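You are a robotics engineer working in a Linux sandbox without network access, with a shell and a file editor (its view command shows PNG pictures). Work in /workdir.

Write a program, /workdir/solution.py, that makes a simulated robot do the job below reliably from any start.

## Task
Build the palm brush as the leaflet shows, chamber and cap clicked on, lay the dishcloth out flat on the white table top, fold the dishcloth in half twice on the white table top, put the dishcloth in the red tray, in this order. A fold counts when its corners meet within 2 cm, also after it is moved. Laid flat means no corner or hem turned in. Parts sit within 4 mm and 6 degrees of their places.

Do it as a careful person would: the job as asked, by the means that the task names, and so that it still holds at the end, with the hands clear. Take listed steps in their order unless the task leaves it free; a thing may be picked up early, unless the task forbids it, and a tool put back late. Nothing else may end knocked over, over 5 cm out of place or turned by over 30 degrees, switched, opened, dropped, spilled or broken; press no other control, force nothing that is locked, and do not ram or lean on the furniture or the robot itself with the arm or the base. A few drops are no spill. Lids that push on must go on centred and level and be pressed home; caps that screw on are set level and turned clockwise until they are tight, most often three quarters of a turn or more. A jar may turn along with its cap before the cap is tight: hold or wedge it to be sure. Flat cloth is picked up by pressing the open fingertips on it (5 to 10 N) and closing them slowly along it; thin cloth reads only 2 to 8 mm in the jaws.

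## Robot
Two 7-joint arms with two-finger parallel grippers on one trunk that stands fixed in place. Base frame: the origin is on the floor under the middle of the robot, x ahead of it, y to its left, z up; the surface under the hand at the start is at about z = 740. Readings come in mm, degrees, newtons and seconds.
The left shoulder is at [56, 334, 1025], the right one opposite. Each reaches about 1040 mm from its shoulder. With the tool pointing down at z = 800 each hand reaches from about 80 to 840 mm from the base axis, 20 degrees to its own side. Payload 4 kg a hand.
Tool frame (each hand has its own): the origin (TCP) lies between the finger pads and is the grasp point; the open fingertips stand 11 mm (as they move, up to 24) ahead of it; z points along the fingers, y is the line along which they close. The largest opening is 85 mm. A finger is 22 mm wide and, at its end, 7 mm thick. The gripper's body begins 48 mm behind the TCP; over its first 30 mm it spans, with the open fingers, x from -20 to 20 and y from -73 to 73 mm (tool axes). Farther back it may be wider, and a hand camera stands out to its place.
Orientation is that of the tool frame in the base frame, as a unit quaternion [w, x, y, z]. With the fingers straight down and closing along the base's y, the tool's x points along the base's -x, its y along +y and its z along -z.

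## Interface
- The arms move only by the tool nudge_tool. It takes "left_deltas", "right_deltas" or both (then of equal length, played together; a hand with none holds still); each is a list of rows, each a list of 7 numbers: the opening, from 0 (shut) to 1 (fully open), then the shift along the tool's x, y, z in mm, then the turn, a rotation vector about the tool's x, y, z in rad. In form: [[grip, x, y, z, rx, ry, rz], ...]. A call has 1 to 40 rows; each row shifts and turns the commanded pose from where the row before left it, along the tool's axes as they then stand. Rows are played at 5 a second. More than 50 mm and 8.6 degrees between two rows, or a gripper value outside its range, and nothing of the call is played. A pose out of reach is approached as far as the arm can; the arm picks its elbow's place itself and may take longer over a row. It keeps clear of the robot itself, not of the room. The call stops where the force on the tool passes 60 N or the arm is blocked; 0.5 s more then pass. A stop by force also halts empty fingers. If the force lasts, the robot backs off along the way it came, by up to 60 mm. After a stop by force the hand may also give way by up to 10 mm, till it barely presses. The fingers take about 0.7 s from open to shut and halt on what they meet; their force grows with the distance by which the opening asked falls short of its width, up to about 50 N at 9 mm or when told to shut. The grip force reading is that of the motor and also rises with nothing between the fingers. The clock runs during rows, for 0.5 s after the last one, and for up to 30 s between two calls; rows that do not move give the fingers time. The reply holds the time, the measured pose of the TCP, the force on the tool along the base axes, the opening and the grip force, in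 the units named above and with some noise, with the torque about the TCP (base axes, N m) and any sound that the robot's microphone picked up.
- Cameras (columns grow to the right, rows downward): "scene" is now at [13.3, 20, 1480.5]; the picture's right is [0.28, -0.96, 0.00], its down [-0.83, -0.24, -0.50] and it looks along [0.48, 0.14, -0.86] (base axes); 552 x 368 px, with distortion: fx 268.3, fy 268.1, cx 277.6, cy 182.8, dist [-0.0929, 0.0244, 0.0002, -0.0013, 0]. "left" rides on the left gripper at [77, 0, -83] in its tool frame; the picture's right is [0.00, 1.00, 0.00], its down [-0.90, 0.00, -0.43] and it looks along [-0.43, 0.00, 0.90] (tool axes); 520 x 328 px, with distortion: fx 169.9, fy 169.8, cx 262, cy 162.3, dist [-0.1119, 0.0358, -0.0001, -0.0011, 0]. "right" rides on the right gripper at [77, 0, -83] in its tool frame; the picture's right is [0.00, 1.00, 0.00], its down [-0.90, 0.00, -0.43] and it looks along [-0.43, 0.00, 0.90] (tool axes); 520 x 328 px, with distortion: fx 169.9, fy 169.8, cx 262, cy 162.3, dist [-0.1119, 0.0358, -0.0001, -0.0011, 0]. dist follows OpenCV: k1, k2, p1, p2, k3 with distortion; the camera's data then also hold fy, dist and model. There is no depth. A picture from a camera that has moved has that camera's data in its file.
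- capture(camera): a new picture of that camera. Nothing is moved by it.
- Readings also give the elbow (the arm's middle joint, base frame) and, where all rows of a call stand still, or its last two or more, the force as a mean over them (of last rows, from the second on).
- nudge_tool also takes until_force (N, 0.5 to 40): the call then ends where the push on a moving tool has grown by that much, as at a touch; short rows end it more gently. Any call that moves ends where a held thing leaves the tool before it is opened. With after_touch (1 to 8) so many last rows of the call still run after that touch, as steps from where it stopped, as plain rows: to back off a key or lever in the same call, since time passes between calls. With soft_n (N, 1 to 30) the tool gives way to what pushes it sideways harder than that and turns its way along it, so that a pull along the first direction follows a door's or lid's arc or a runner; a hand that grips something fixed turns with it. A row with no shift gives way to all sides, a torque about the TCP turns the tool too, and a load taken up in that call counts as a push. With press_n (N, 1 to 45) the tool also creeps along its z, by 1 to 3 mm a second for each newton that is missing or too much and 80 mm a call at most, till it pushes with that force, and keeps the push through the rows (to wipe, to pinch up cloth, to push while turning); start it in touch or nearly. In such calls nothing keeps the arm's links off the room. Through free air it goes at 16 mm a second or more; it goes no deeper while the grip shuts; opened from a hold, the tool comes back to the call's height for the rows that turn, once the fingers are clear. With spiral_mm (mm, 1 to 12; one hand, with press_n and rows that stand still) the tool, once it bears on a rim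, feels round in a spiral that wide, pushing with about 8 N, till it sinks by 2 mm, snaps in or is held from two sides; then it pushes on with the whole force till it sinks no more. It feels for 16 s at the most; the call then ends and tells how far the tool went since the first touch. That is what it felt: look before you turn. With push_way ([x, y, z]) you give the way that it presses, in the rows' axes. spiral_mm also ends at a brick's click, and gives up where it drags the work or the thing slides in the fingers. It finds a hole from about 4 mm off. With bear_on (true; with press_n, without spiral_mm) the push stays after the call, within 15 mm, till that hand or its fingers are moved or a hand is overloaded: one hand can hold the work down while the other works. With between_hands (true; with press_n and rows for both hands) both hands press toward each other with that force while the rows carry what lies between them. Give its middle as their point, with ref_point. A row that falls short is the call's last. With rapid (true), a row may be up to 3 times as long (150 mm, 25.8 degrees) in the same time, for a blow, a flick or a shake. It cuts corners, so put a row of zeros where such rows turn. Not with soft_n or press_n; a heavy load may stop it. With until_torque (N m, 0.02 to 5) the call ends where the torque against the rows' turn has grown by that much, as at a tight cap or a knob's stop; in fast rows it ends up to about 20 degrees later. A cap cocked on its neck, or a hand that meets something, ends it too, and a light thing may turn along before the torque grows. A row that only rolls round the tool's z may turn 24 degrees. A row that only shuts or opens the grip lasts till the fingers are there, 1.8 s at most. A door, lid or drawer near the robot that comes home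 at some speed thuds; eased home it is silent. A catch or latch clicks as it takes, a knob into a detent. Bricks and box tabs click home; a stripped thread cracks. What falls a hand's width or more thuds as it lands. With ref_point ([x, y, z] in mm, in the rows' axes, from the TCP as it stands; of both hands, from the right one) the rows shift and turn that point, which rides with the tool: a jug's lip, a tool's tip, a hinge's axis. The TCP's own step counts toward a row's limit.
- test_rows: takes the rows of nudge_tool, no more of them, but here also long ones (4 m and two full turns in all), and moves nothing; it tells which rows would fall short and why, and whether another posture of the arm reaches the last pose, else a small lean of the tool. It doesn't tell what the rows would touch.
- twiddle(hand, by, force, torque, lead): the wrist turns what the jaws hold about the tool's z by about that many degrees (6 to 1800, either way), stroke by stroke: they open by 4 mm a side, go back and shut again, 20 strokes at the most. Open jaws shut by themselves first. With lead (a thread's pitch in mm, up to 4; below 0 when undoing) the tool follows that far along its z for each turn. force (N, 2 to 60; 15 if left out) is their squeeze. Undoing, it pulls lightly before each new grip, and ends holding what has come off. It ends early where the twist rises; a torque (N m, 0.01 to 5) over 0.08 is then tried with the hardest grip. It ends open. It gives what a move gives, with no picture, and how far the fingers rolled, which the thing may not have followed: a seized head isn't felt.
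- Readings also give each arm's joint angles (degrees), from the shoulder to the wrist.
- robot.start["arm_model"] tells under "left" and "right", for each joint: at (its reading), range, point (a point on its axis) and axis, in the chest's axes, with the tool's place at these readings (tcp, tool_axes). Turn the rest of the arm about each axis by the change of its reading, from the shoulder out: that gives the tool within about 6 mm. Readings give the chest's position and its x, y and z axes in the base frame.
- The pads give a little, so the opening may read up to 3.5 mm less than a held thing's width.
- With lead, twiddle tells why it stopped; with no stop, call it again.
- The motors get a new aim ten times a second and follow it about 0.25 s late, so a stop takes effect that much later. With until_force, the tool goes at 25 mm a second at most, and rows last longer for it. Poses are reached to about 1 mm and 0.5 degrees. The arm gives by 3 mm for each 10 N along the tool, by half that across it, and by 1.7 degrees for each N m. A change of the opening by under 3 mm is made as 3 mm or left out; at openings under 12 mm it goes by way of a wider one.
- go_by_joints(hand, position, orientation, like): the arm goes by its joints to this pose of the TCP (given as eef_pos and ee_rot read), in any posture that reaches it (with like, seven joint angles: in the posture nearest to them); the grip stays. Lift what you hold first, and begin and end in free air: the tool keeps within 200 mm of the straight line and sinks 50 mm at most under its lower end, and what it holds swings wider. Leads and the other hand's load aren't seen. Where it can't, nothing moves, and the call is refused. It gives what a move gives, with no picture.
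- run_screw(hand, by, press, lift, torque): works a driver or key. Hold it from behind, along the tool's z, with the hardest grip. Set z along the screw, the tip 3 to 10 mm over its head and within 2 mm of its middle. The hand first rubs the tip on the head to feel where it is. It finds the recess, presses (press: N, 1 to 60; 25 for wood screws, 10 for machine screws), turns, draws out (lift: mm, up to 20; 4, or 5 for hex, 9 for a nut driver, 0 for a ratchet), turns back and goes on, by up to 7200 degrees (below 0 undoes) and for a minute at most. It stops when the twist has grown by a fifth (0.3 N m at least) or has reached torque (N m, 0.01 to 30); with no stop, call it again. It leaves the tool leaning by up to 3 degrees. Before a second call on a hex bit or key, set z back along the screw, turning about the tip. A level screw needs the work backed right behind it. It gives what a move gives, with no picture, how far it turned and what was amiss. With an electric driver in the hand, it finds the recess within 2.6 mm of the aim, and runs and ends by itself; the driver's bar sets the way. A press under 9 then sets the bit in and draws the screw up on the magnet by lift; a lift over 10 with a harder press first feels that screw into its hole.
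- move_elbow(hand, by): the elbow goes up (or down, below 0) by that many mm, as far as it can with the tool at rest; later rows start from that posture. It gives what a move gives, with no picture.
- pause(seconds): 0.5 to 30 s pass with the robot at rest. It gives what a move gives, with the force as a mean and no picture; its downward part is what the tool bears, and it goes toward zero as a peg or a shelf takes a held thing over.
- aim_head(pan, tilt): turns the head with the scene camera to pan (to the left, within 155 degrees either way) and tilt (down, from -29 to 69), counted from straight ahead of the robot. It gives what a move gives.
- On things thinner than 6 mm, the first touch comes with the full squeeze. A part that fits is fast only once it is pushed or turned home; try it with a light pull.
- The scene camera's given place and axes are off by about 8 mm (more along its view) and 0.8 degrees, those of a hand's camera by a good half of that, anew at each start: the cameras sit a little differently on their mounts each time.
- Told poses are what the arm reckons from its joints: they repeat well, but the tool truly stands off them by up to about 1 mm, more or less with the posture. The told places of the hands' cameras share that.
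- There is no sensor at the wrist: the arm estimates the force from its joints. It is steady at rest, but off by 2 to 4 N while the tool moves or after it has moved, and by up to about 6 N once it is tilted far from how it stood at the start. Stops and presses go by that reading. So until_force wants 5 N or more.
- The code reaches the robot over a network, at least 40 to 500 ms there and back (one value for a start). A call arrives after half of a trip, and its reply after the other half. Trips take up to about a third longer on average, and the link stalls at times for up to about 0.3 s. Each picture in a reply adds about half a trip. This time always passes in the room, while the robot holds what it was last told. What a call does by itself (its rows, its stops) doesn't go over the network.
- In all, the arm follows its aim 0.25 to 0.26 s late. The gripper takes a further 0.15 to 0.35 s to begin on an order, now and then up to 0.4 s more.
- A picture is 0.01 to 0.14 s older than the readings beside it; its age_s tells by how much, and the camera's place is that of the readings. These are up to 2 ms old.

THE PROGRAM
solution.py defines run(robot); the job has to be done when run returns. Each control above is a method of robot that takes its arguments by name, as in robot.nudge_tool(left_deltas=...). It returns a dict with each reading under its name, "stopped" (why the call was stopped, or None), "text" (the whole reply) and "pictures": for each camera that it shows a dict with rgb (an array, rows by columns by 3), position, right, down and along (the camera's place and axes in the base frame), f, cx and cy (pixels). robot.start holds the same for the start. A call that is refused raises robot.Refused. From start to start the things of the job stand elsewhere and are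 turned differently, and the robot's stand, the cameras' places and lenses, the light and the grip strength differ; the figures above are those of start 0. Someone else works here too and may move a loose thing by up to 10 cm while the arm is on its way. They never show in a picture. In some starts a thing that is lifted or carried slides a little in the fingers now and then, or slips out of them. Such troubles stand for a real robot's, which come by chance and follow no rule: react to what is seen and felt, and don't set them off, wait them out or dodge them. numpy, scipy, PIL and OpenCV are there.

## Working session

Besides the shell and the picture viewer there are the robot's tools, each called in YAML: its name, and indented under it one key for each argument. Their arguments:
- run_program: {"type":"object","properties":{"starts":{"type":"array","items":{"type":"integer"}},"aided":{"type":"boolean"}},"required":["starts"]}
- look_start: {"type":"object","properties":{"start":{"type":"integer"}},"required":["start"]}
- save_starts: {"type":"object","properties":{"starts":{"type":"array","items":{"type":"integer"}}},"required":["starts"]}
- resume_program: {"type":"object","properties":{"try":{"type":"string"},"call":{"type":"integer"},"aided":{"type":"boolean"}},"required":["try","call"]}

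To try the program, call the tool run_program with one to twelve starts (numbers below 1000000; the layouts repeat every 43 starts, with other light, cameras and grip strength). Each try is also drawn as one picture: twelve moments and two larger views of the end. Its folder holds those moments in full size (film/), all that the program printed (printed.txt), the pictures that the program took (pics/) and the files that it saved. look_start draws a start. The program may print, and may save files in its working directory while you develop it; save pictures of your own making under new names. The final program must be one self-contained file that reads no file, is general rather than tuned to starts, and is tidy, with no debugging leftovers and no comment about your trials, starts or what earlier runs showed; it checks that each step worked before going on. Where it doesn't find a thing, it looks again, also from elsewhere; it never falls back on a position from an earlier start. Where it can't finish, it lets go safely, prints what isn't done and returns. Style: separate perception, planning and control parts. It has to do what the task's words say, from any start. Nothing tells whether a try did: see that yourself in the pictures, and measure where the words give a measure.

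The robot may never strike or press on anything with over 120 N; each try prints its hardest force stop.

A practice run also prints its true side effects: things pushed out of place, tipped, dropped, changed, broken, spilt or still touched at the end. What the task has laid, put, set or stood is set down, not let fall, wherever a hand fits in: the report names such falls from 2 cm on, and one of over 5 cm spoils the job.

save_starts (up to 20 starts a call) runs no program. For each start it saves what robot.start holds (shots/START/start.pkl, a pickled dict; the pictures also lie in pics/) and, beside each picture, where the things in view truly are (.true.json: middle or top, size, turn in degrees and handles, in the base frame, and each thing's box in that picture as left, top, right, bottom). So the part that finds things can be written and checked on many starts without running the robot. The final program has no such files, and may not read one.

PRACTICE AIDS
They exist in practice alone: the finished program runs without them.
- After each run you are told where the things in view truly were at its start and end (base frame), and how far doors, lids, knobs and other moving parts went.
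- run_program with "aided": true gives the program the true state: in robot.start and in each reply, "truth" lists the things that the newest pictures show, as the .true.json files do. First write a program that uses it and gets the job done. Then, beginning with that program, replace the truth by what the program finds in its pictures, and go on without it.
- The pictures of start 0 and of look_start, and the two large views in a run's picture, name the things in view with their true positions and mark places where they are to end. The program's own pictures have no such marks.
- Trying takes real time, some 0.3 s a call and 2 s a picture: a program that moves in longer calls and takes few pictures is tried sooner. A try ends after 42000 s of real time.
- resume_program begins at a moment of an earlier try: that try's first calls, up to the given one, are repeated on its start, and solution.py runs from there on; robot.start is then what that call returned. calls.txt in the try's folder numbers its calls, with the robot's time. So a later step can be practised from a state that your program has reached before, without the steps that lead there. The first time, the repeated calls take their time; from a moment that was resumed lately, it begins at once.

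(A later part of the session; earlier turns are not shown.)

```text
start 1087: the program ran to its end; ended at 590 s after 315 calls; force stops 0; side effects: none; picture: runs/186_start1087/film.png
truly, at the start (base frame, mm): drip dish middle [598.0, 161.0, 756.0], turned 177.0 degrees; drain grid middle [694.0, 290.0, 748.0], turned -3.0 degrees; bristle head middle [672.0, 22.0, 758.0], turned 85.0 degrees; soap chamber middle [462.0, 242.0, 759.0], turned -82.0 degrees; push cap middle [530.0, 49.0, 750.0], turned 153.0 degrees; dishcloth middle [573.0, -253.0, 760.0], its own corners [[547.0, -237.0, 741.0], [535.0, -316.0, 741.0], [671.0, -327.0, 741.0], [645.0, -142.0, 744.0]], 27% lying open; white table top top [610.0, 150.0, 740.0], turned 90.0 degrees; set tray top [340.0, 79.0, 744.0], turned -83.0 degrees; sandal soap middle [455.0, 315.0, 749.0], turned -81.0 degrees; rose soap middle [370.0, 315.0, 749.0], turned -95.0 degrees; sampler box right back ear middle [511.0, 414.0, 741.0], turned to 0.0 degrees (shut 90.0, open 0.0); sampler box right side middle [422.0, 414.0, 741.0], turned to -0.0 degrees (shut 90.0, open 0.0); sampler box right lid wing middle [598.0, 425.0, 741.0], turned to 0.0 degrees (shut 90.0, open 0.0); sampler box right front ear middle [332.0, 414.0, 741.0], turned to -0.0 degrees (shut 90.0, open 0.0); red tray middle [340.0, 79.0, 754.0], turned -83.0 degrees; sampler box back wall middle [512.0, 520.0, 741.0], turned to -0.0 degrees (shut 90.0, open 0.0)
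truly, at the end (base frame, mm): drip dish middle [598.0, 161.0, 756.0], turned 177.0 degrees; bristle head middle [598.0, 161.0, 782.0], turned -173.0 degrees; soap chamber middle [598.0, 161.0, 812.0], turned -87.0 degrees; push cap middle [598.0, 161.0, 835.0], turned 166.0 degrees; dishcloth middle [336.0, 75.0, 748.0], its own corners [[388.0, 159.0, 749.0], [394.0, 154.0, 745.0], [395.0, 151.0, 747.0], [387.0, 161.0, 748.0]], 27% lying open; white table top top [610.0, 150.0, 740.0], turned 90.0 degrees; set tray top [340.0, 79.0, 744.0], turned -83.0 degrees; sampler box left side middle [422.0, 626.0, 741.0], turned to -0.0 degrees (shut 90.0, open 0.0); sampler box left front ear middle [332.0, 626.0, 741.0], turned to -0.0 degrees (shut 90.0, open 0.0); sampler box middle [422.0, 520.0, 741.0], turned -90.0 degrees; sampler box front wall middle [333.0, 520.0, 741.0], turned to -0.0 degrees (shut 90.0, open 0.0); neem soap middle [415.0, 725.0, 749.0], turned -88.0 degrees; sampler box wall top middle [305.0, 520.0, 741.0], turned to -0.0 degrees (shut 90.0, open 0.0); lemon soap middle [330.0, 725.0, 749.0], turned -102.0 degrees; sampler box left back ear middle [511.0, 626.0, 741.0], turned to 0.0 degrees (shut 90.0, open 0.0); sampler box inner wall middle [278.0, 520.0, 741.0], turned to -0.0 degrees (shut 90.0, open 0.0)
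truly, parts that move: sampler box right back ear turns from 90 (shut) to 0 (open) degrees: 0 at the start, 0 to 0 on the way, 0 at the end; sampler box right side turns from 90 (shut) to 0 (open) degrees: -0 at the start, -0 to -0 on the way, -0 at the end; sampler box right lid wing turns from 90 (shut) to 0 (open) degrees: 0 at the start, 0 to 0 on the way, 0 at the end; sampler box right front ear turns from 90 (shut) to 0 (open) degrees: -0 at the start, -0 to -0 on the way, -0 at the end; sampler box back wall turns from 90 (shut) to 0 (open) degrees: -0 at the start, -0 to -0 on the way, -0 at the end; sampler box left side turns from 90 (shut) to 0 (open) degrees: -0 at the start, -0 to -0 on the way, -0 at the end; sampler box left front ear turns from 90 (shut) to 0 (open) degrees: -0 at the start, -0 to -0 on the way, -0 at the end; sampler box front wall turns from 90 (shut) to 0 (open) degrees: -0 at the start, -0 to -0 on the way, -0 at the end
The drain grid is in place.
The bristle head is in place.
The soap chamber is in place.
The push cap is in place.
check the brush: the brush stood 2.2 mm off the middle
The job is done.

start 1088: the program ran to its end; ended at 408 s after 195 calls; force stops 0; side effects: none; picture: runs/186_start1088/film.png
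truly, at the start (base frame, mm): drip dish middle [736.0, -165.0, 756.0], turned 85.0 degrees; drain grid middle [721.0, 28.0, 748.0], turned -14.0 degrees; bristle head middle [638.0, 33.0, 758.0], turned 93.0 degrees; soap chamber middle [749.0, 211.0, 759.0], turned -101.0 degrees; push cap middle [698.0, -70.0, 750.0], turned -26.0 degrees; dishcloth middle [665.0, -376.0, 759.0], its own corners [[644.0, -335.0, 741.0], [617.0, -421.0, 741.0], [729.0, -464.0, 741.0], [750.0, -276.0, 741.0]], 28% lying open; white table top top [710.0, 50.0, 740.0], turned 90.0 degrees; set tray top [439.0, 23.0, 744.0], turned -93.0 degrees; rose soap middle [470.0, 215.0, 749.0], turned -95.0 degrees; red tray middle [439.0, 23.0, 754.0], turned -93.0 degrees; sandal soap middle [555.0, 215.0, 749.0], turned -81.0 degrees; sampler box right front ear middle [432.0, 314.0, 741.0], turned to -0.0 degrees (shut 90.0, open 0.0); sampler box right side middle [522.0, 314.0, 741.0], turned to -0.0 degrees (shut 90.0, open 0.0); sampler box right back ear middle [611.0, 314.0, 741.0], turned to 0.0 degrees (shut 90.0, open 0.0); sampler box front wall middle [433.0, 420.0, 741.0], turned to -0.0 degrees (shut 90.0, open 0.0); sampler box wall top middle [405.0, 420.0, 741.0], turned to -0.0 degrees (shut 90.0, open 0.0)
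truly, at the end (base frame, mm): drip dish middle [736.0, -165.0, 756.0], turned 85.0 degrees; bristle head middle [736.0, -165.0, 782.0], turned 75.0 degrees; soap chamber middle [881.0, 65.0, 764.0], turned 166.0 degrees; push cap middle [698.0, -70.0, 750.0], turned -26.0 degrees; dishcloth middle [665.0, -376.0, 759.0], its own corners [[644.0, -335.0, 741.0], [617.0, -421.0, 741.0], [729.0, -464.0, 741.0], [750.0, -276.0, 741.0]], 28% lying open; white table top top [710.0, 50.0, 740.0], turned 90.0 degrees; set tray top [439.0, 23.0, 744.0], turned -93.0 degrees; lemon soap middle [430.0, 625.0, 749.0], turned -102.0 degrees; sampler box left front ear middle [432.0, 526.0, 741.0], turned to -0.0 degrees (shut 90.0, open 0.0); neem soap middle [515.0, 625.0, 749.0], turned -88.0 degrees; sampler box left side middle [522.0, 526.0, 741.0], turned to -0.0 degrees (shut 90.0, open 0.0); sampler box inner wall middle [377.0, 420.0, 741.0], turned to -0.0 degrees (shut 90.0, open 0.0); sampler box wall top middle [405.0, 420.0, 741.0], turned to -0.0 degrees (shut 90.0, open 0.0); sampler box front wall middle [433.0, 420.0, 741.0], turned to -0.0 degrees (shut 90.0, open 0.0); pumice middle [600.0, 625.0, 749.0], turned -74.0 degrees; sampler box middle [522.0, 420.0, 741.0], turned -90.0 degrees
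truly, parts that move: sampler box right front ear turns from 90 (shut) to 0 (open) degrees: -0 at the start, -0 to -0 on the way, -0 at the end; sampler box right side turns from 90 (shut) to 0 (open) degrees: -0 at the start, -0 to -0 on the way, -0 at the end; sampler box right back ear turns from 90 (shut) to 0 (open) degrees: 0 at the start, 0 to 0 on the way, 0 at the end; sampler box front wall turns from 90 (shut) to 0 (open) degrees: -0 at the start, -0 to -0 on the way, -0 at the end; sampler box wall top turns from 90 (shut) to 0 (open) degrees: -0 at the start, -0 to -0 on the way, -0 at the end; sampler box left front ear turns from 90 (shut) to 0 (open) degrees: -0 at the start, -0 to -0 on the way, -0 at the end; sampler box left side turns from 90 (shut) to 0 (open) degrees: -0 at the start, -0 to -0 on the way, -0 at the end; sampler box inner wall turns from 90 (shut) to 0 (open) degrees: -0 at the start, -0 to -0 on the way, -0 at the end
The drain grid is in place.
The bristle head is in place.
fit the soap chamber: the soap chamber slipped out of the fingers
fit the soap chamber: the soap chamber is not to be seen
fit the soap chamber: the soap chamber is not to be seen
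fit the soap chamber: the soap chamber is not to be seen
fit the soap chamber: the soap chamber is not to be seen
fit the soap chamber: the soap chamber is not to be seen
fit the soap chamber: the soap chamber is not to be seen
fit the soap chamber: the soap chamber is not to be seen
Giving up: could not fit the soap chamber. Not done: build the palm brush, lay the dishcloth flat, fold it twice, put it in the tray.

start 1089: the program ran to its end; ended at 614 s after 310 calls; force stops 0; side effects: none; picture: runs/186_start1089/film.png
truly, at the start (base frame, mm): drip dish middle [567.0, -60.0, 756.0], turned -49.0 degrees; drain grid middle [581.0, 265.0, 748.0], turned 173.0 degrees; bristle head middle [557.0, 49.0, 758.0], turned -153.0 degrees; soap chamber middle [694.0, 266.0, 759.0], turned 155.0 degrees; push cap middle [642.0, 45.0, 750.0], turned 15.0 degrees; dishcloth middle [592.0, -280.0, 758.0], its own corners [[552.0, -240.0, 743.0], [530.0, -334.0, 743.0], [693.0, -393.0, 741.0], [642.0, -160.0, 741.0]], 36% lying open; white table top top [610.0, 150.0, 740.0], turned 90.0 degrees; set tray top [368.0, 86.0, 744.0], turned -104.0 degrees; sandal soap middle [455.0, 315.0, 749.0], turned -81.0 degrees; rose soap middle [370.0, 315.0, 749.0], turned -95.0 degrees; red tray middle [368.0, 86.0, 754.0], turned -104.0 degrees; sampler box right back ear middle [511.0, 414.0, 741.0], turned to 0.0 degrees (shut 90.0, open 0.0); sampler box right side middle [422.0, 414.0, 741.0], turned to -0.0 degrees (shut 90.0, open 0.0); sampler box right lid wing middle [598.0, 425.0, 741.0], turned to 0.0 degrees (shut 90.0, open 0.0); sampler box right front ear middle [332.0, 414.0, 741.0], turned to -0.0 degrees (shut 90.0, open 0.0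); sampler box back wall middle [511.0, 520.0, 741.0], turned to -0.0 degrees (shut 90.0, open 0.0)
truly, at the end (base frame, mm): drip dish middle [568.0, -60.0, 756.0], turned -49.0 degrees; bristle head middle [568.0, -61.0, 782.0], turned -162.0 degrees; soap chamber middle [568.0, -61.0, 812.0], turned 137.0 degrees; push cap middle [568.0, -61.0, 835.0], turned 2.0 degrees; dishcloth middle [371.0, 75.0, 748.0], its own corners [[451.0, 131.0, 750.0], [452.0, 133.0, 745.0], [450.0, 132.0, 747.0], [453.0, 133.0, 748.0]], 26% lying open; white table top top [610.0, 150.0, 740.0], turned 90.0 degrees; set tray top [368.0, 86.0, 744.0], turned -104.0 degrees; sampler box left side middle [422.0, 626.0, 741.0], turned to -0.0 degrees (shut 90.0, open 0.0); sampler box left front ear middle [332.0, 626.0, 741.0], turned to -0.0 degrees (shut 90.0, open 0.0); sampler box middle [422.0, 520.0, 741.0], turned -90.0 degrees; sampler box front wall middle [333.0, 520.0, 741.0], turned to -0.0 degrees (shut 90.0, open 0.0); neem soap middle [415.0, 725.0, 749.0], turned -88.0 degrees; sampler box wall top middle [305.0, 520.0, 741.0], turned to -0.0 degrees (shut 90.0, open 0.0); lemon soap middle [330.0, 725.0, 749.0], turned -102.0 degrees; sampler box left back ear middle [511.0, 626.0, 741.0], turned to 0.0 degrees (shut 90.0, open 0.0); sampler box inner wall middle [277.0, 520.0, 741.0], turned to -0.0 degrees (shut 90.0, open 0.0)
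truly, parts that move: sampler box right back ear turns from 90 (shut) to 0 (open) degrees: 0 at the start, 0 to 0 on the way, 0 at the end; sampler box right side turns from 90 (shut) to 0 (open) degrees: -0 at the start, -0 to -0 on the way, -0 at the end; sampler box right lid wing turns from 90 (shut) to 0 (open) degrees: 0 at the start, 0 to 0 on the way, 0 at the end; sampler box right front ear turns from 90 (shut) to 0 (open) degrees: -0 at the start, -0 to -0 on the way, -0 at the end; sampler box back wall turns from 90 (shut) to 0 (open) degrees: -0 at the start, -0 to -0 on the way, -0 at the end; sampler box left side turns from 90 (shut) to 0 (open) degrees: -0 at the start, -0 to -0 on the way, -0 at the end; sampler box left front ear turns from 90 (shut) to 0 (open) degrees: -0 at the start, -0 to -0 on the way, -0 at the end; sampler box front wall turns from 90 (shut) to 0 (open) degrees: -0 at the start, -0 to -0 on the way, -0 at the end
The drain grid is in place.
The bristle head is in place.
The soap chamber is in place.
The push cap is in place.
check the brush: the brush stood 2.0 mm off the middle
The job is done.

start 1090: the program ran to its end; ended at 587 s after 295 calls; force stops 0; side effects: none; picture: runs/186_start1090/film.png
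truly, at the start (base frame, mm): drip dish middle [563.0, -34.0, 756.0], turned 178.0 degrees; drain grid middle [676.0, 215.0, 748.0], turned 172.0 degrees; bristle head middle [514.0, 226.0, 758.0], turned -7.0 degrees; soap chamber middle [659.0, 38.0, 759.0], turned 99.0 degrees; push cap middle [559.0, 47.0, 750.0], turned -152.0 degrees; dishcloth middle [552.0, -240.0, 760.0], its own corners [[514.0, -217.0, 741.0], [525.0, -306.0, 741.0], [634.0, -307.0, 741.0], [617.0, -109.0, 741.0]], 32% lying open; white table top top [610.0, 150.0, 740.0], turned 90.0 degrees; set tray top [336.0, 89.0, 744.0], turned -87.0 degrees; sandal soap middle [455.0, 315.0, 749.0], turned -81.0 degrees; rose soap middle [370.0, 315.0, 749.0], turned -95.0 degrees; red tray middle [336.0, 89.0, 754.0], turned -87.0 degrees; sampler box right back ear middle [511.0, 414.0, 741.0], turned to 0.0 degrees (shut 90.0, open 0.0); sampler box right side middle [422.0, 414.0, 741.0], turned to -0.0 degrees (shut 90.0, open 0.0); sampler box right lid wing middle [598.0, 425.0, 741.0], turned to 0.0 degrees (shut 90.0, open 0.0); sampler box right front ear middle [332.0, 414.0, 741.0], turned to -0.0 degrees (shut 90.0, open 0.0); sampler box back wall middle [511.0, 520.0, 741.0], turned to -0.0 degrees (shut 90.0, open 0.0)
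truly, at the end (base frame, mm): drip dish middle [563.0, -34.0, 756.0], turned 178.0 degrees; bristle head middle [564.0, -34.0, 782.0], turned -30.0 degrees; soap chamber middle [564.0, -34.0, 812.0], turned 112.0 degrees; push cap middle [564.0, -34.0, 835.0], turned -159.0 degrees; dishcloth middle [340.0, 84.0, 748.0], its own corners [[396.0, 162.0, 749.0], [393.0, 169.0, 745.0], [391.0, 167.0, 747.0], [398.0, 164.0, 747.0]], 26% lying open; white table top top [610.0, 150.0, 740.0], turned 90.0 degrees; set tray top [336.0, 89.0, 744.0], turned -87.0 degrees; sampler box left side middle [422.0, 626.0, 741.0], turned to -0.0 degrees (shut 90.0, open 0.0); sampler box left front ear middle [332.0, 626.0, 741.0], turned to -0.0 degrees (shut 90.0, open 0.0); sampler box middle [422.0, 520.0, 741.0], turned -90.0 degrees; sampler box front wall middle [333.0, 520.0, 741.0], turned to -0.0 degrees (shut 90.0, open 0.0); neem soap middle [415.0, 725.0, 749.0], turned -88.0 degrees; sampler box wall top middle [305.0, 520.0, 741.0], turned to -0.0 degrees (shut 90.0, open 0.0); lemon soap middle [330.0, 725.0, 749.0], turned -102.0 degrees; sampler box left back ear middle [511.0, 626.0, 741.0], turned to 0.0 degrees (shut 90.0, open 0.0); sampler box inner wall middle [277.0, 520.0, 741.0], turned to -0.0 degrees (shut 90.0, open 0.0)
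truly, parts that move: sampler box right back ear turns from 90 (shut) to 0 (open) degrees: 0 at the start, 0 to 0 on the way, 0 at the end; sampler box right side turns from 90 (shut) to 0 (open) degrees: -0 at the start, -0 to -0 on the way, -0 at the end; sampler box right lid wing turns from 90 (shut) to 0 (open) degrees: 0 at the start, 0 to 0 on the way, 0 at the end; sampler box right front ear turns from 90 (shut) to 0 (open) degrees: -0 at the start, -0 to -0 on the way, -0 at the end; sampler box back wall turns from 90 (shut) to 0 (open) degrees: -0 at the start, -0 to -0 on the way, -0 at the end; sampler box left side turns from 90 (shut) to 0 (open) degrees: -0 at the start, -0 to -0 on the way, -0 at the end; sampler box left front ear turns from 90 (shut) to 0 (open) degrees: -0 at the start, -0 to -0 on the way, -0 at the end; sampler box front wall turns from 90 (shut) to 0 (open) degrees: -0 at the start, -0 to -0 on the way, -0 at the end
The drain grid is in place.
The bristle head is in place.
The soap chamber is in place.
The push cap is in place.
The job is done.

start 1091: the program ran to its end; ended at 597 s after 311 calls; force stops 0; side effects: none; picture: runs/186_start1091/film.png
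truly, at the start (base frame, mm): drip dish middle [572.0, 68.0, 756.0], turned -90.0 degrees; drain grid middle [645.0, 156.0, 748.0], turned 85.0 degrees; bristle head middle [679.0, 0.0, 758.0], turned 30.0 degrees; soap chamber middle [669.0, 234.0, 759.0], turned 22.0 degrees; push cap middle [504.0, -42.0, 750.0], turned -47.0 degrees; dishcloth middle [583.0, -246.0, 760.0], its own corners [[555.0, -193.0, 741.0], [529.0, -290.0, 741.0], [643.0, -319.0, 741.0], [662.0, -128.0, 741.0]], 34% lying open; white table top top [610.0, 200.0, 740.0], turned 90.0 degrees; set tray top [364.0, 125.0, 744.0], turned -86.0 degrees; sandal soap middle [455.0, 365.0, 749.0], turned -81.0 degrees; red tray middle [364.0, 125.0, 754.0], turned -86.0 degrees; rose soap middle [370.0, 365.0, 749.0], turned -95.0 degrees; sampler box right back ear middle [511.0, 464.0, 741.0], turned to 0.0 degrees (shut 90.0, open 0.0); sampler box right side middle [422.0, 464.0, 741.0], turned to -0.0 degrees (shut 90.0, open 0.0); sampler box right lid wing middle [598.0, 475.0, 741.0], turned to 0.0 degrees (shut 90.0, open 0.0); sampler box right front ear middle [332.0, 464.0, 741.0], turned to -0.0 degrees (shut 90.0, open 0.0); brush leaflet middle [871.0, 61.0, 873.0], turned -88.0 degrees
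truly, at the end (base frame, mm): drip dish middle [572.0, 68.0, 756.0], turned -90.0 degrees; bristle head middle [571.0, 67.0, 782.0], turned 121.0 degrees; soap chamber middle [571.0, 67.0, 812.0], turned 18.0 degrees; push cap middle [571.0, 67.0, 835.0], turned -33.0 degrees; dishcloth middle [368.0, 117.0, 748.0], its own corners [[429.0, 194.0, 750.0], [427.0, 196.0, 745.0], [428.0, 194.0, 746.0], [429.0, 196.0, 748.0]], 26% lying open; white table top top [610.0, 200.0, 740.0], turned 90.0 degrees; set tray top [364.0, 125.0, 744.0], turned -86.0 degrees; sampler box middle [422.0, 570.0, 741.0], turned -90.0 degrees; sampler box front wall middle [333.0, 570.0, 741.0], turned to -0.0 degrees (shut 90.0, open 0.0); sampler box left side middle [422.0, 676.0, 741.0], turned to -0.0 degrees (shut 90.0, open 0.0); sampler box wall top middle [305.0, 570.0, 741.0], turned to -0.0 degrees (shut 90.0, open 0.0); sampler box left front ear middle [332.0, 676.0, 741.0], turned to -0.0 degrees (shut 90.0, open 0.0); sampler box inner wall middle [278.0, 570.0, 741.0], turned to -0.0 degrees (shut 90.0, open 0.0); sampler box back wall middle [512.0, 570.0, 741.0], turned to -0.0 degrees (shut 90.0, open 0.0); sampler box right side middle [422.0, 464.0, 741.0], turned to -0.0 degrees (shut 90.0, open 0.0); sampler box left back ear middle [511.0, 676.0, 741.0], turned to 0.0 degrees (shut 90.0, open 0.0)
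truly, parts that move: sampler box right back ear turns from 90 (shut) to 0 (open) degrees: 0 at the start, 0 to 0 on the way, 0 at the end; sampler box right side turns from 90 (shut) to 0 (open) degrees: -0 at the start, -0 to -0 on the way, -0 at the end; sampler box right lid wing turns from 90 (shut) to 0 (open) degrees: 0 at the start, 0 to 0 on the way, 0 at the end; sampler box right front ear turns from 90 (shut) to 0 (open) degrees: -0 at the start, -0 to -0 on the way, -0 at the end; sampler box front wall turns from 90 (shut) to 0 (open) degrees: -0 at the start, -0 to -0 on the way, -0 at the end; sampler box left side turns from 90 (shut) to 0 (open) degrees: -0 at the start, -0 to -0 on the way, -0 at the end; sampler box wall top turns from 90 (shut) to 0 (open) degrees: -0 at the start, -0 to -0 on the way, -0 at the end; sampler box left front ear turns from 90 (shut) to 0 (open) degrees: -0 at the start, -0 to -0 on the way, -0 at the end
The drain grid is in place.
The bristle head is in place.
The soap chamber is in place.
The push cap is in place.
check the brush: the brush stood 2.0 mm off the middle
check the brush: the brush stood 1.8 mm off the middle
The job is done.

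start 1092: the program ran to its end; ended at 749 s after 333 calls; force stops 0; side effects: none; picture: runs/186_start1092/film.png
truly, at the start (base frame, mm): drip dish middle [648.0, 122.0, 756.0], turned 112.0 degrees; drain grid middle [749.0, 167.0, 748.0], turned -24.0 degrees; bristle head middle [639.0, 241.0, 758.0], turned -82.0 degrees; soap chamber middle [569.0, -15.0, 759.0], turned -118.0 degrees; push cap middle [690.0, -14.0, 750.0], turned -50.0 degrees; dishcloth middle [713.0, -196.0, 758.0], its own corners [[679.0, -175.0, 741.0], [677.0, -260.0, 741.0], [814.0, -247.0, 741.0], [730.0, -69.0, 741.0]], 36% lying open; white table top top [710.0, 200.0, 740.0], turned 90.0 degrees; set tray top [431.0, 141.0, 744.0], turned -89.0 degrees; rose soap middle [470.0, 365.0, 749.0], turned -95.0 degrees; sandal soap middle [555.0, 365.0, 749.0], turned -81.0 degrees; red tray middle [431.0, 141.0, 754.0], turned -89.0 degrees; sampler box right front ear middle [432.0, 464.0, 741.0], turned to -0.0 degrees (shut 90.0, open 0.0); sampler box right side middle [522.0, 464.0, 741.0], turned to -0.0 degrees (shut 90.0, open 0.0); sampler box right back ear middle [611.0, 464.0, 741.0], turned to 0.0 degrees (shut 90.0, open 0.0); sampler box front wall middle [433.0, 570.0, 741.0], turned to -0.0 degrees (shut 90.0, open 0.0); sampler box right lid wing middle [698.0, 475.0, 741.0], turned to 0.0 degrees (shut 90.0, open 0.0)
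truly, at the end (base frame, mm): drip dish middle [648.0, 122.0, 756.0], turned 112.0 degrees; bristle head middle [649.0, 122.0, 782.0], turned -93.0 degrees; soap chamber middle [649.0, 122.0, 812.0], turned -104.0 degrees; push cap middle [649.0, 122.0, 835.0], turned -55.0 degrees; dishcloth middle [436.0, 135.0, 748.0], its own corners [[498.0, 208.0, 751.0], [497.0, 216.0, 745.0], [497.0, 214.0, 747.0], [499.0, 211.0, 748.0]], 26% lying open; white table top top [710.0, 200.0, 740.0], turned 90.0 degrees; set tray top [432.0, 139.0, 744.0], turned -89.0 degrees; sampler box inner wall middle [377.0, 570.0, 741.0], turned to -0.0 degrees (shut 90.0, open 0.0); sampler box wall top middle [405.0, 570.0, 741.0], turned to -0.0 degrees (shut 90.0, open 0.0); sampler box front wall middle [433.0, 570.0, 741.0], turned to -0.0 degrees (shut 90.0, open 0.0); sampler box left front ear middle [432.0, 676.0, 741.0], turned to -0.0 degrees (shut 90.0, open 0.0); sampler box middle [522.0, 570.0, 741.0], turned -90.0 degrees; sampler box right front ear middle [432.0, 464.0, 741.0], turned to -0.0 degrees (shut 90.0, open 0.0); sampler box left side middle [522.0, 676.0, 741.0], turned to -0.0 degrees (shut 90.0, open 0.0); lemon soap middle [430.0, 775.0, 749.0], turned -102.0 degrees; sampler box right side middle [522.0, 464.0, 741.0], turned to -0.0 degrees (shut 90.0, open 0.0)
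truly, parts that move: sampler box right front ear turns from 90 (shut) to 0 (open) degrees: -0 at the start, -0 to -0 on the way, -0 at the end; sampler box right side turns from 90 (shut) to 0 (open) degrees: -0 at the start, -0 to -0 on the way, -0 at the end; sampler box right back ear turns from 90 (shut) to 0 (open) degrees: 0 at the start, 0 to 0 on the way, 0 at the end; sampler box front wall turns from 90 (shut) to 0 (open) degrees: -0 at the start, -0 to -0 on the way, -0 at the end; sampler box right lid wing turns from 90 (shut) to 0 (open) degrees: 0 at the start, 0 to 0 on the way, 0 at the end; sampler box inner wall turns from 90 (shut) to 0 (open) degrees: -0 at the start, -0 to -0 on the way, -0 at the end; sampler box wall top turns from 90 (shut) to 0 (open) degrees: -0 at the start, -0 to -0 on the way, -0 at the end; sampler box left front ear turns from 90 (shut) to 0 (open) degrees: -0 at the start, -0 to -0 on the way, -0 at the end
The drain grid is in place.
The bristle head is in place.
The soap chamber is in place.
The push cap is in place.
The job is done.

start 1093: the program ran to its end; ended at 633 s after 325 calls; force stops 0; side effects: none; picture: runs/186_start1093/film.png
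truly, at the start (base frame, mm): drip dish middle [522.0, 57.0, 756.0], turned 26.0 degrees; drain grid middle [664.0, 95.0, 748.0], turned -6.0 degrees; bristle head middle [565.0, 299.0, 758.0], turned 40.0 degrees; soap chamber middle [681.0, -78.0, 759.0], turned -55.0 degrees; push cap middle [575.0, 177.0, 750.0], turned 73.0 degrees; dishcloth middle [598.0, -283.0, 761.0], its own corners [[552.0, -252.0, 741.0], [571.0, -349.0, 741.0], [671.0, -359.0, 741.0], [627.0, -143.0, 741.0]], 36% lying open; white table top top [610.0, 150.0, 740.0], turned 90.0 degrees; set tray top [354.0, -2.0, 744.0], turned -89.0 degrees; sandal soap middle [455.0, 315.0, 749.0], turned -81.0 degrees; rose soap middle [370.0, 315.0, 749.0], turned -95.0 degrees; red tray middle [354.0, -2.0, 754.0], turned -89.0 degrees; sampler box right side middle [422.0, 414.0, 741.0], turned to -0.0 degrees (shut 90.0, open 0.0); sampler box right back ear middle [511.0, 414.0, 741.0], turned to 0.0 degrees (shut 90.0, open 0.0); sampler box right front ear middle [332.0, 414.0, 741.0], turned to -0.0 degrees (shut 90.0, open 0.0); sampler box right lid wing middle [598.0, 425.0, 741.0], turned to 0.0 degrees (shut 90.0, open 0.0)
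truly, at the end (base frame, mm): drip dish middle [523.0, 57.0, 756.0], turned 26.0 degrees; bristle head middle [523.0, 57.0, 782.0], turned 11.0 degrees; soap chamber middle [523.0, 57.0, 812.0], turned -38.0 degrees; push cap middle [523.0, 57.0, 835.0], turned 61.0 degrees; dishcloth middle [355.0, -4.0, 748.0], its own corners [[412.0, 74.0, 750.0], [421.0, 74.0, 745.0], [421.0, 73.0, 748.0], [413.0, 76.0, 748.0]], 26% lying open; white table top top [610.0, 150.0, 740.0], turned 90.0 degrees; set tray top [354.0, -2.0, 744.0], turned -89.0 degrees; sampler box left side middle [422.0, 626.0, 741.0], turned to -0.0 degrees (shut 90.0, open 0.0); sampler box left front ear middle [332.0, 626.0, 741.0], turned to -0.0 degrees (shut 90.0, open 0.0); sampler box middle [422.0, 520.0, 741.0], turned -90.0 degrees; sampler box front wall middle [333.0, 520.0, 741.0], turned to -0.0 degrees (shut 90.0, open 0.0); neem soap middle [415.0, 725.0, 749.0], turned -88.0 degrees; sampler box wall top middle [305.0, 520.0, 741.0], turned to -0.0 degrees (shut 90.0, open 0.0); lemon soap middle [330.0, 725.0, 749.0], turned -102.0 degrees; sampler box left back ear middle [511.0, 626.0, 741.0], turned to 0.0 degrees (shut 90.0, open 0.0); sampler box inner wall middle [277.0, 520.0, 741.0], turned to -0.0 degrees (shut 90.0, open 0.0)
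truly, parts that move: sampler box right side turns from 90 (shut) to 0 (open) degrees: -0 at the start, -0 to -0 on the way, -0 at the end; sampler box right back ear turns from 90 (shut) to 0 (open) degrees: 0 at the start, 0 to 0 on the way, 0 at the end; sampler box right front ear turns from 90 (shut) to 0 (open) degrees: -0 at the start, -0 to -0 on the way, -0 at the end; sampler box right lid wing turns from 90 (shut) to 0 (open) degrees: 0 at the start, 0 to 0 on the way, 0 at the end; sampler box left side turns from 90 (shut) to 0 (open) degrees: -0 at the start, -0 to -0 on the way, -0 at the end; sampler box left front ear turns from 90 (shut) to 0 (open) degrees: -0 at the start, -0 to -0 on the way, -0 at the end; sampler box front wall turns from 90 (shut) to 0 (open) degrees: -0 at the start, -0 to -0 on the way, -0 at the end; sampler box wall top turns from 90 (shut) to 0 (open) degrees: -0 at the start, -0 to -0 on the way, -0 at the end
The drain grid is in place.
The bristle head is in place.
The soap chamber is in place.
The push cap is in place.
check the brush: the brush stood 2.5 mm off the middle
The job is done.
```

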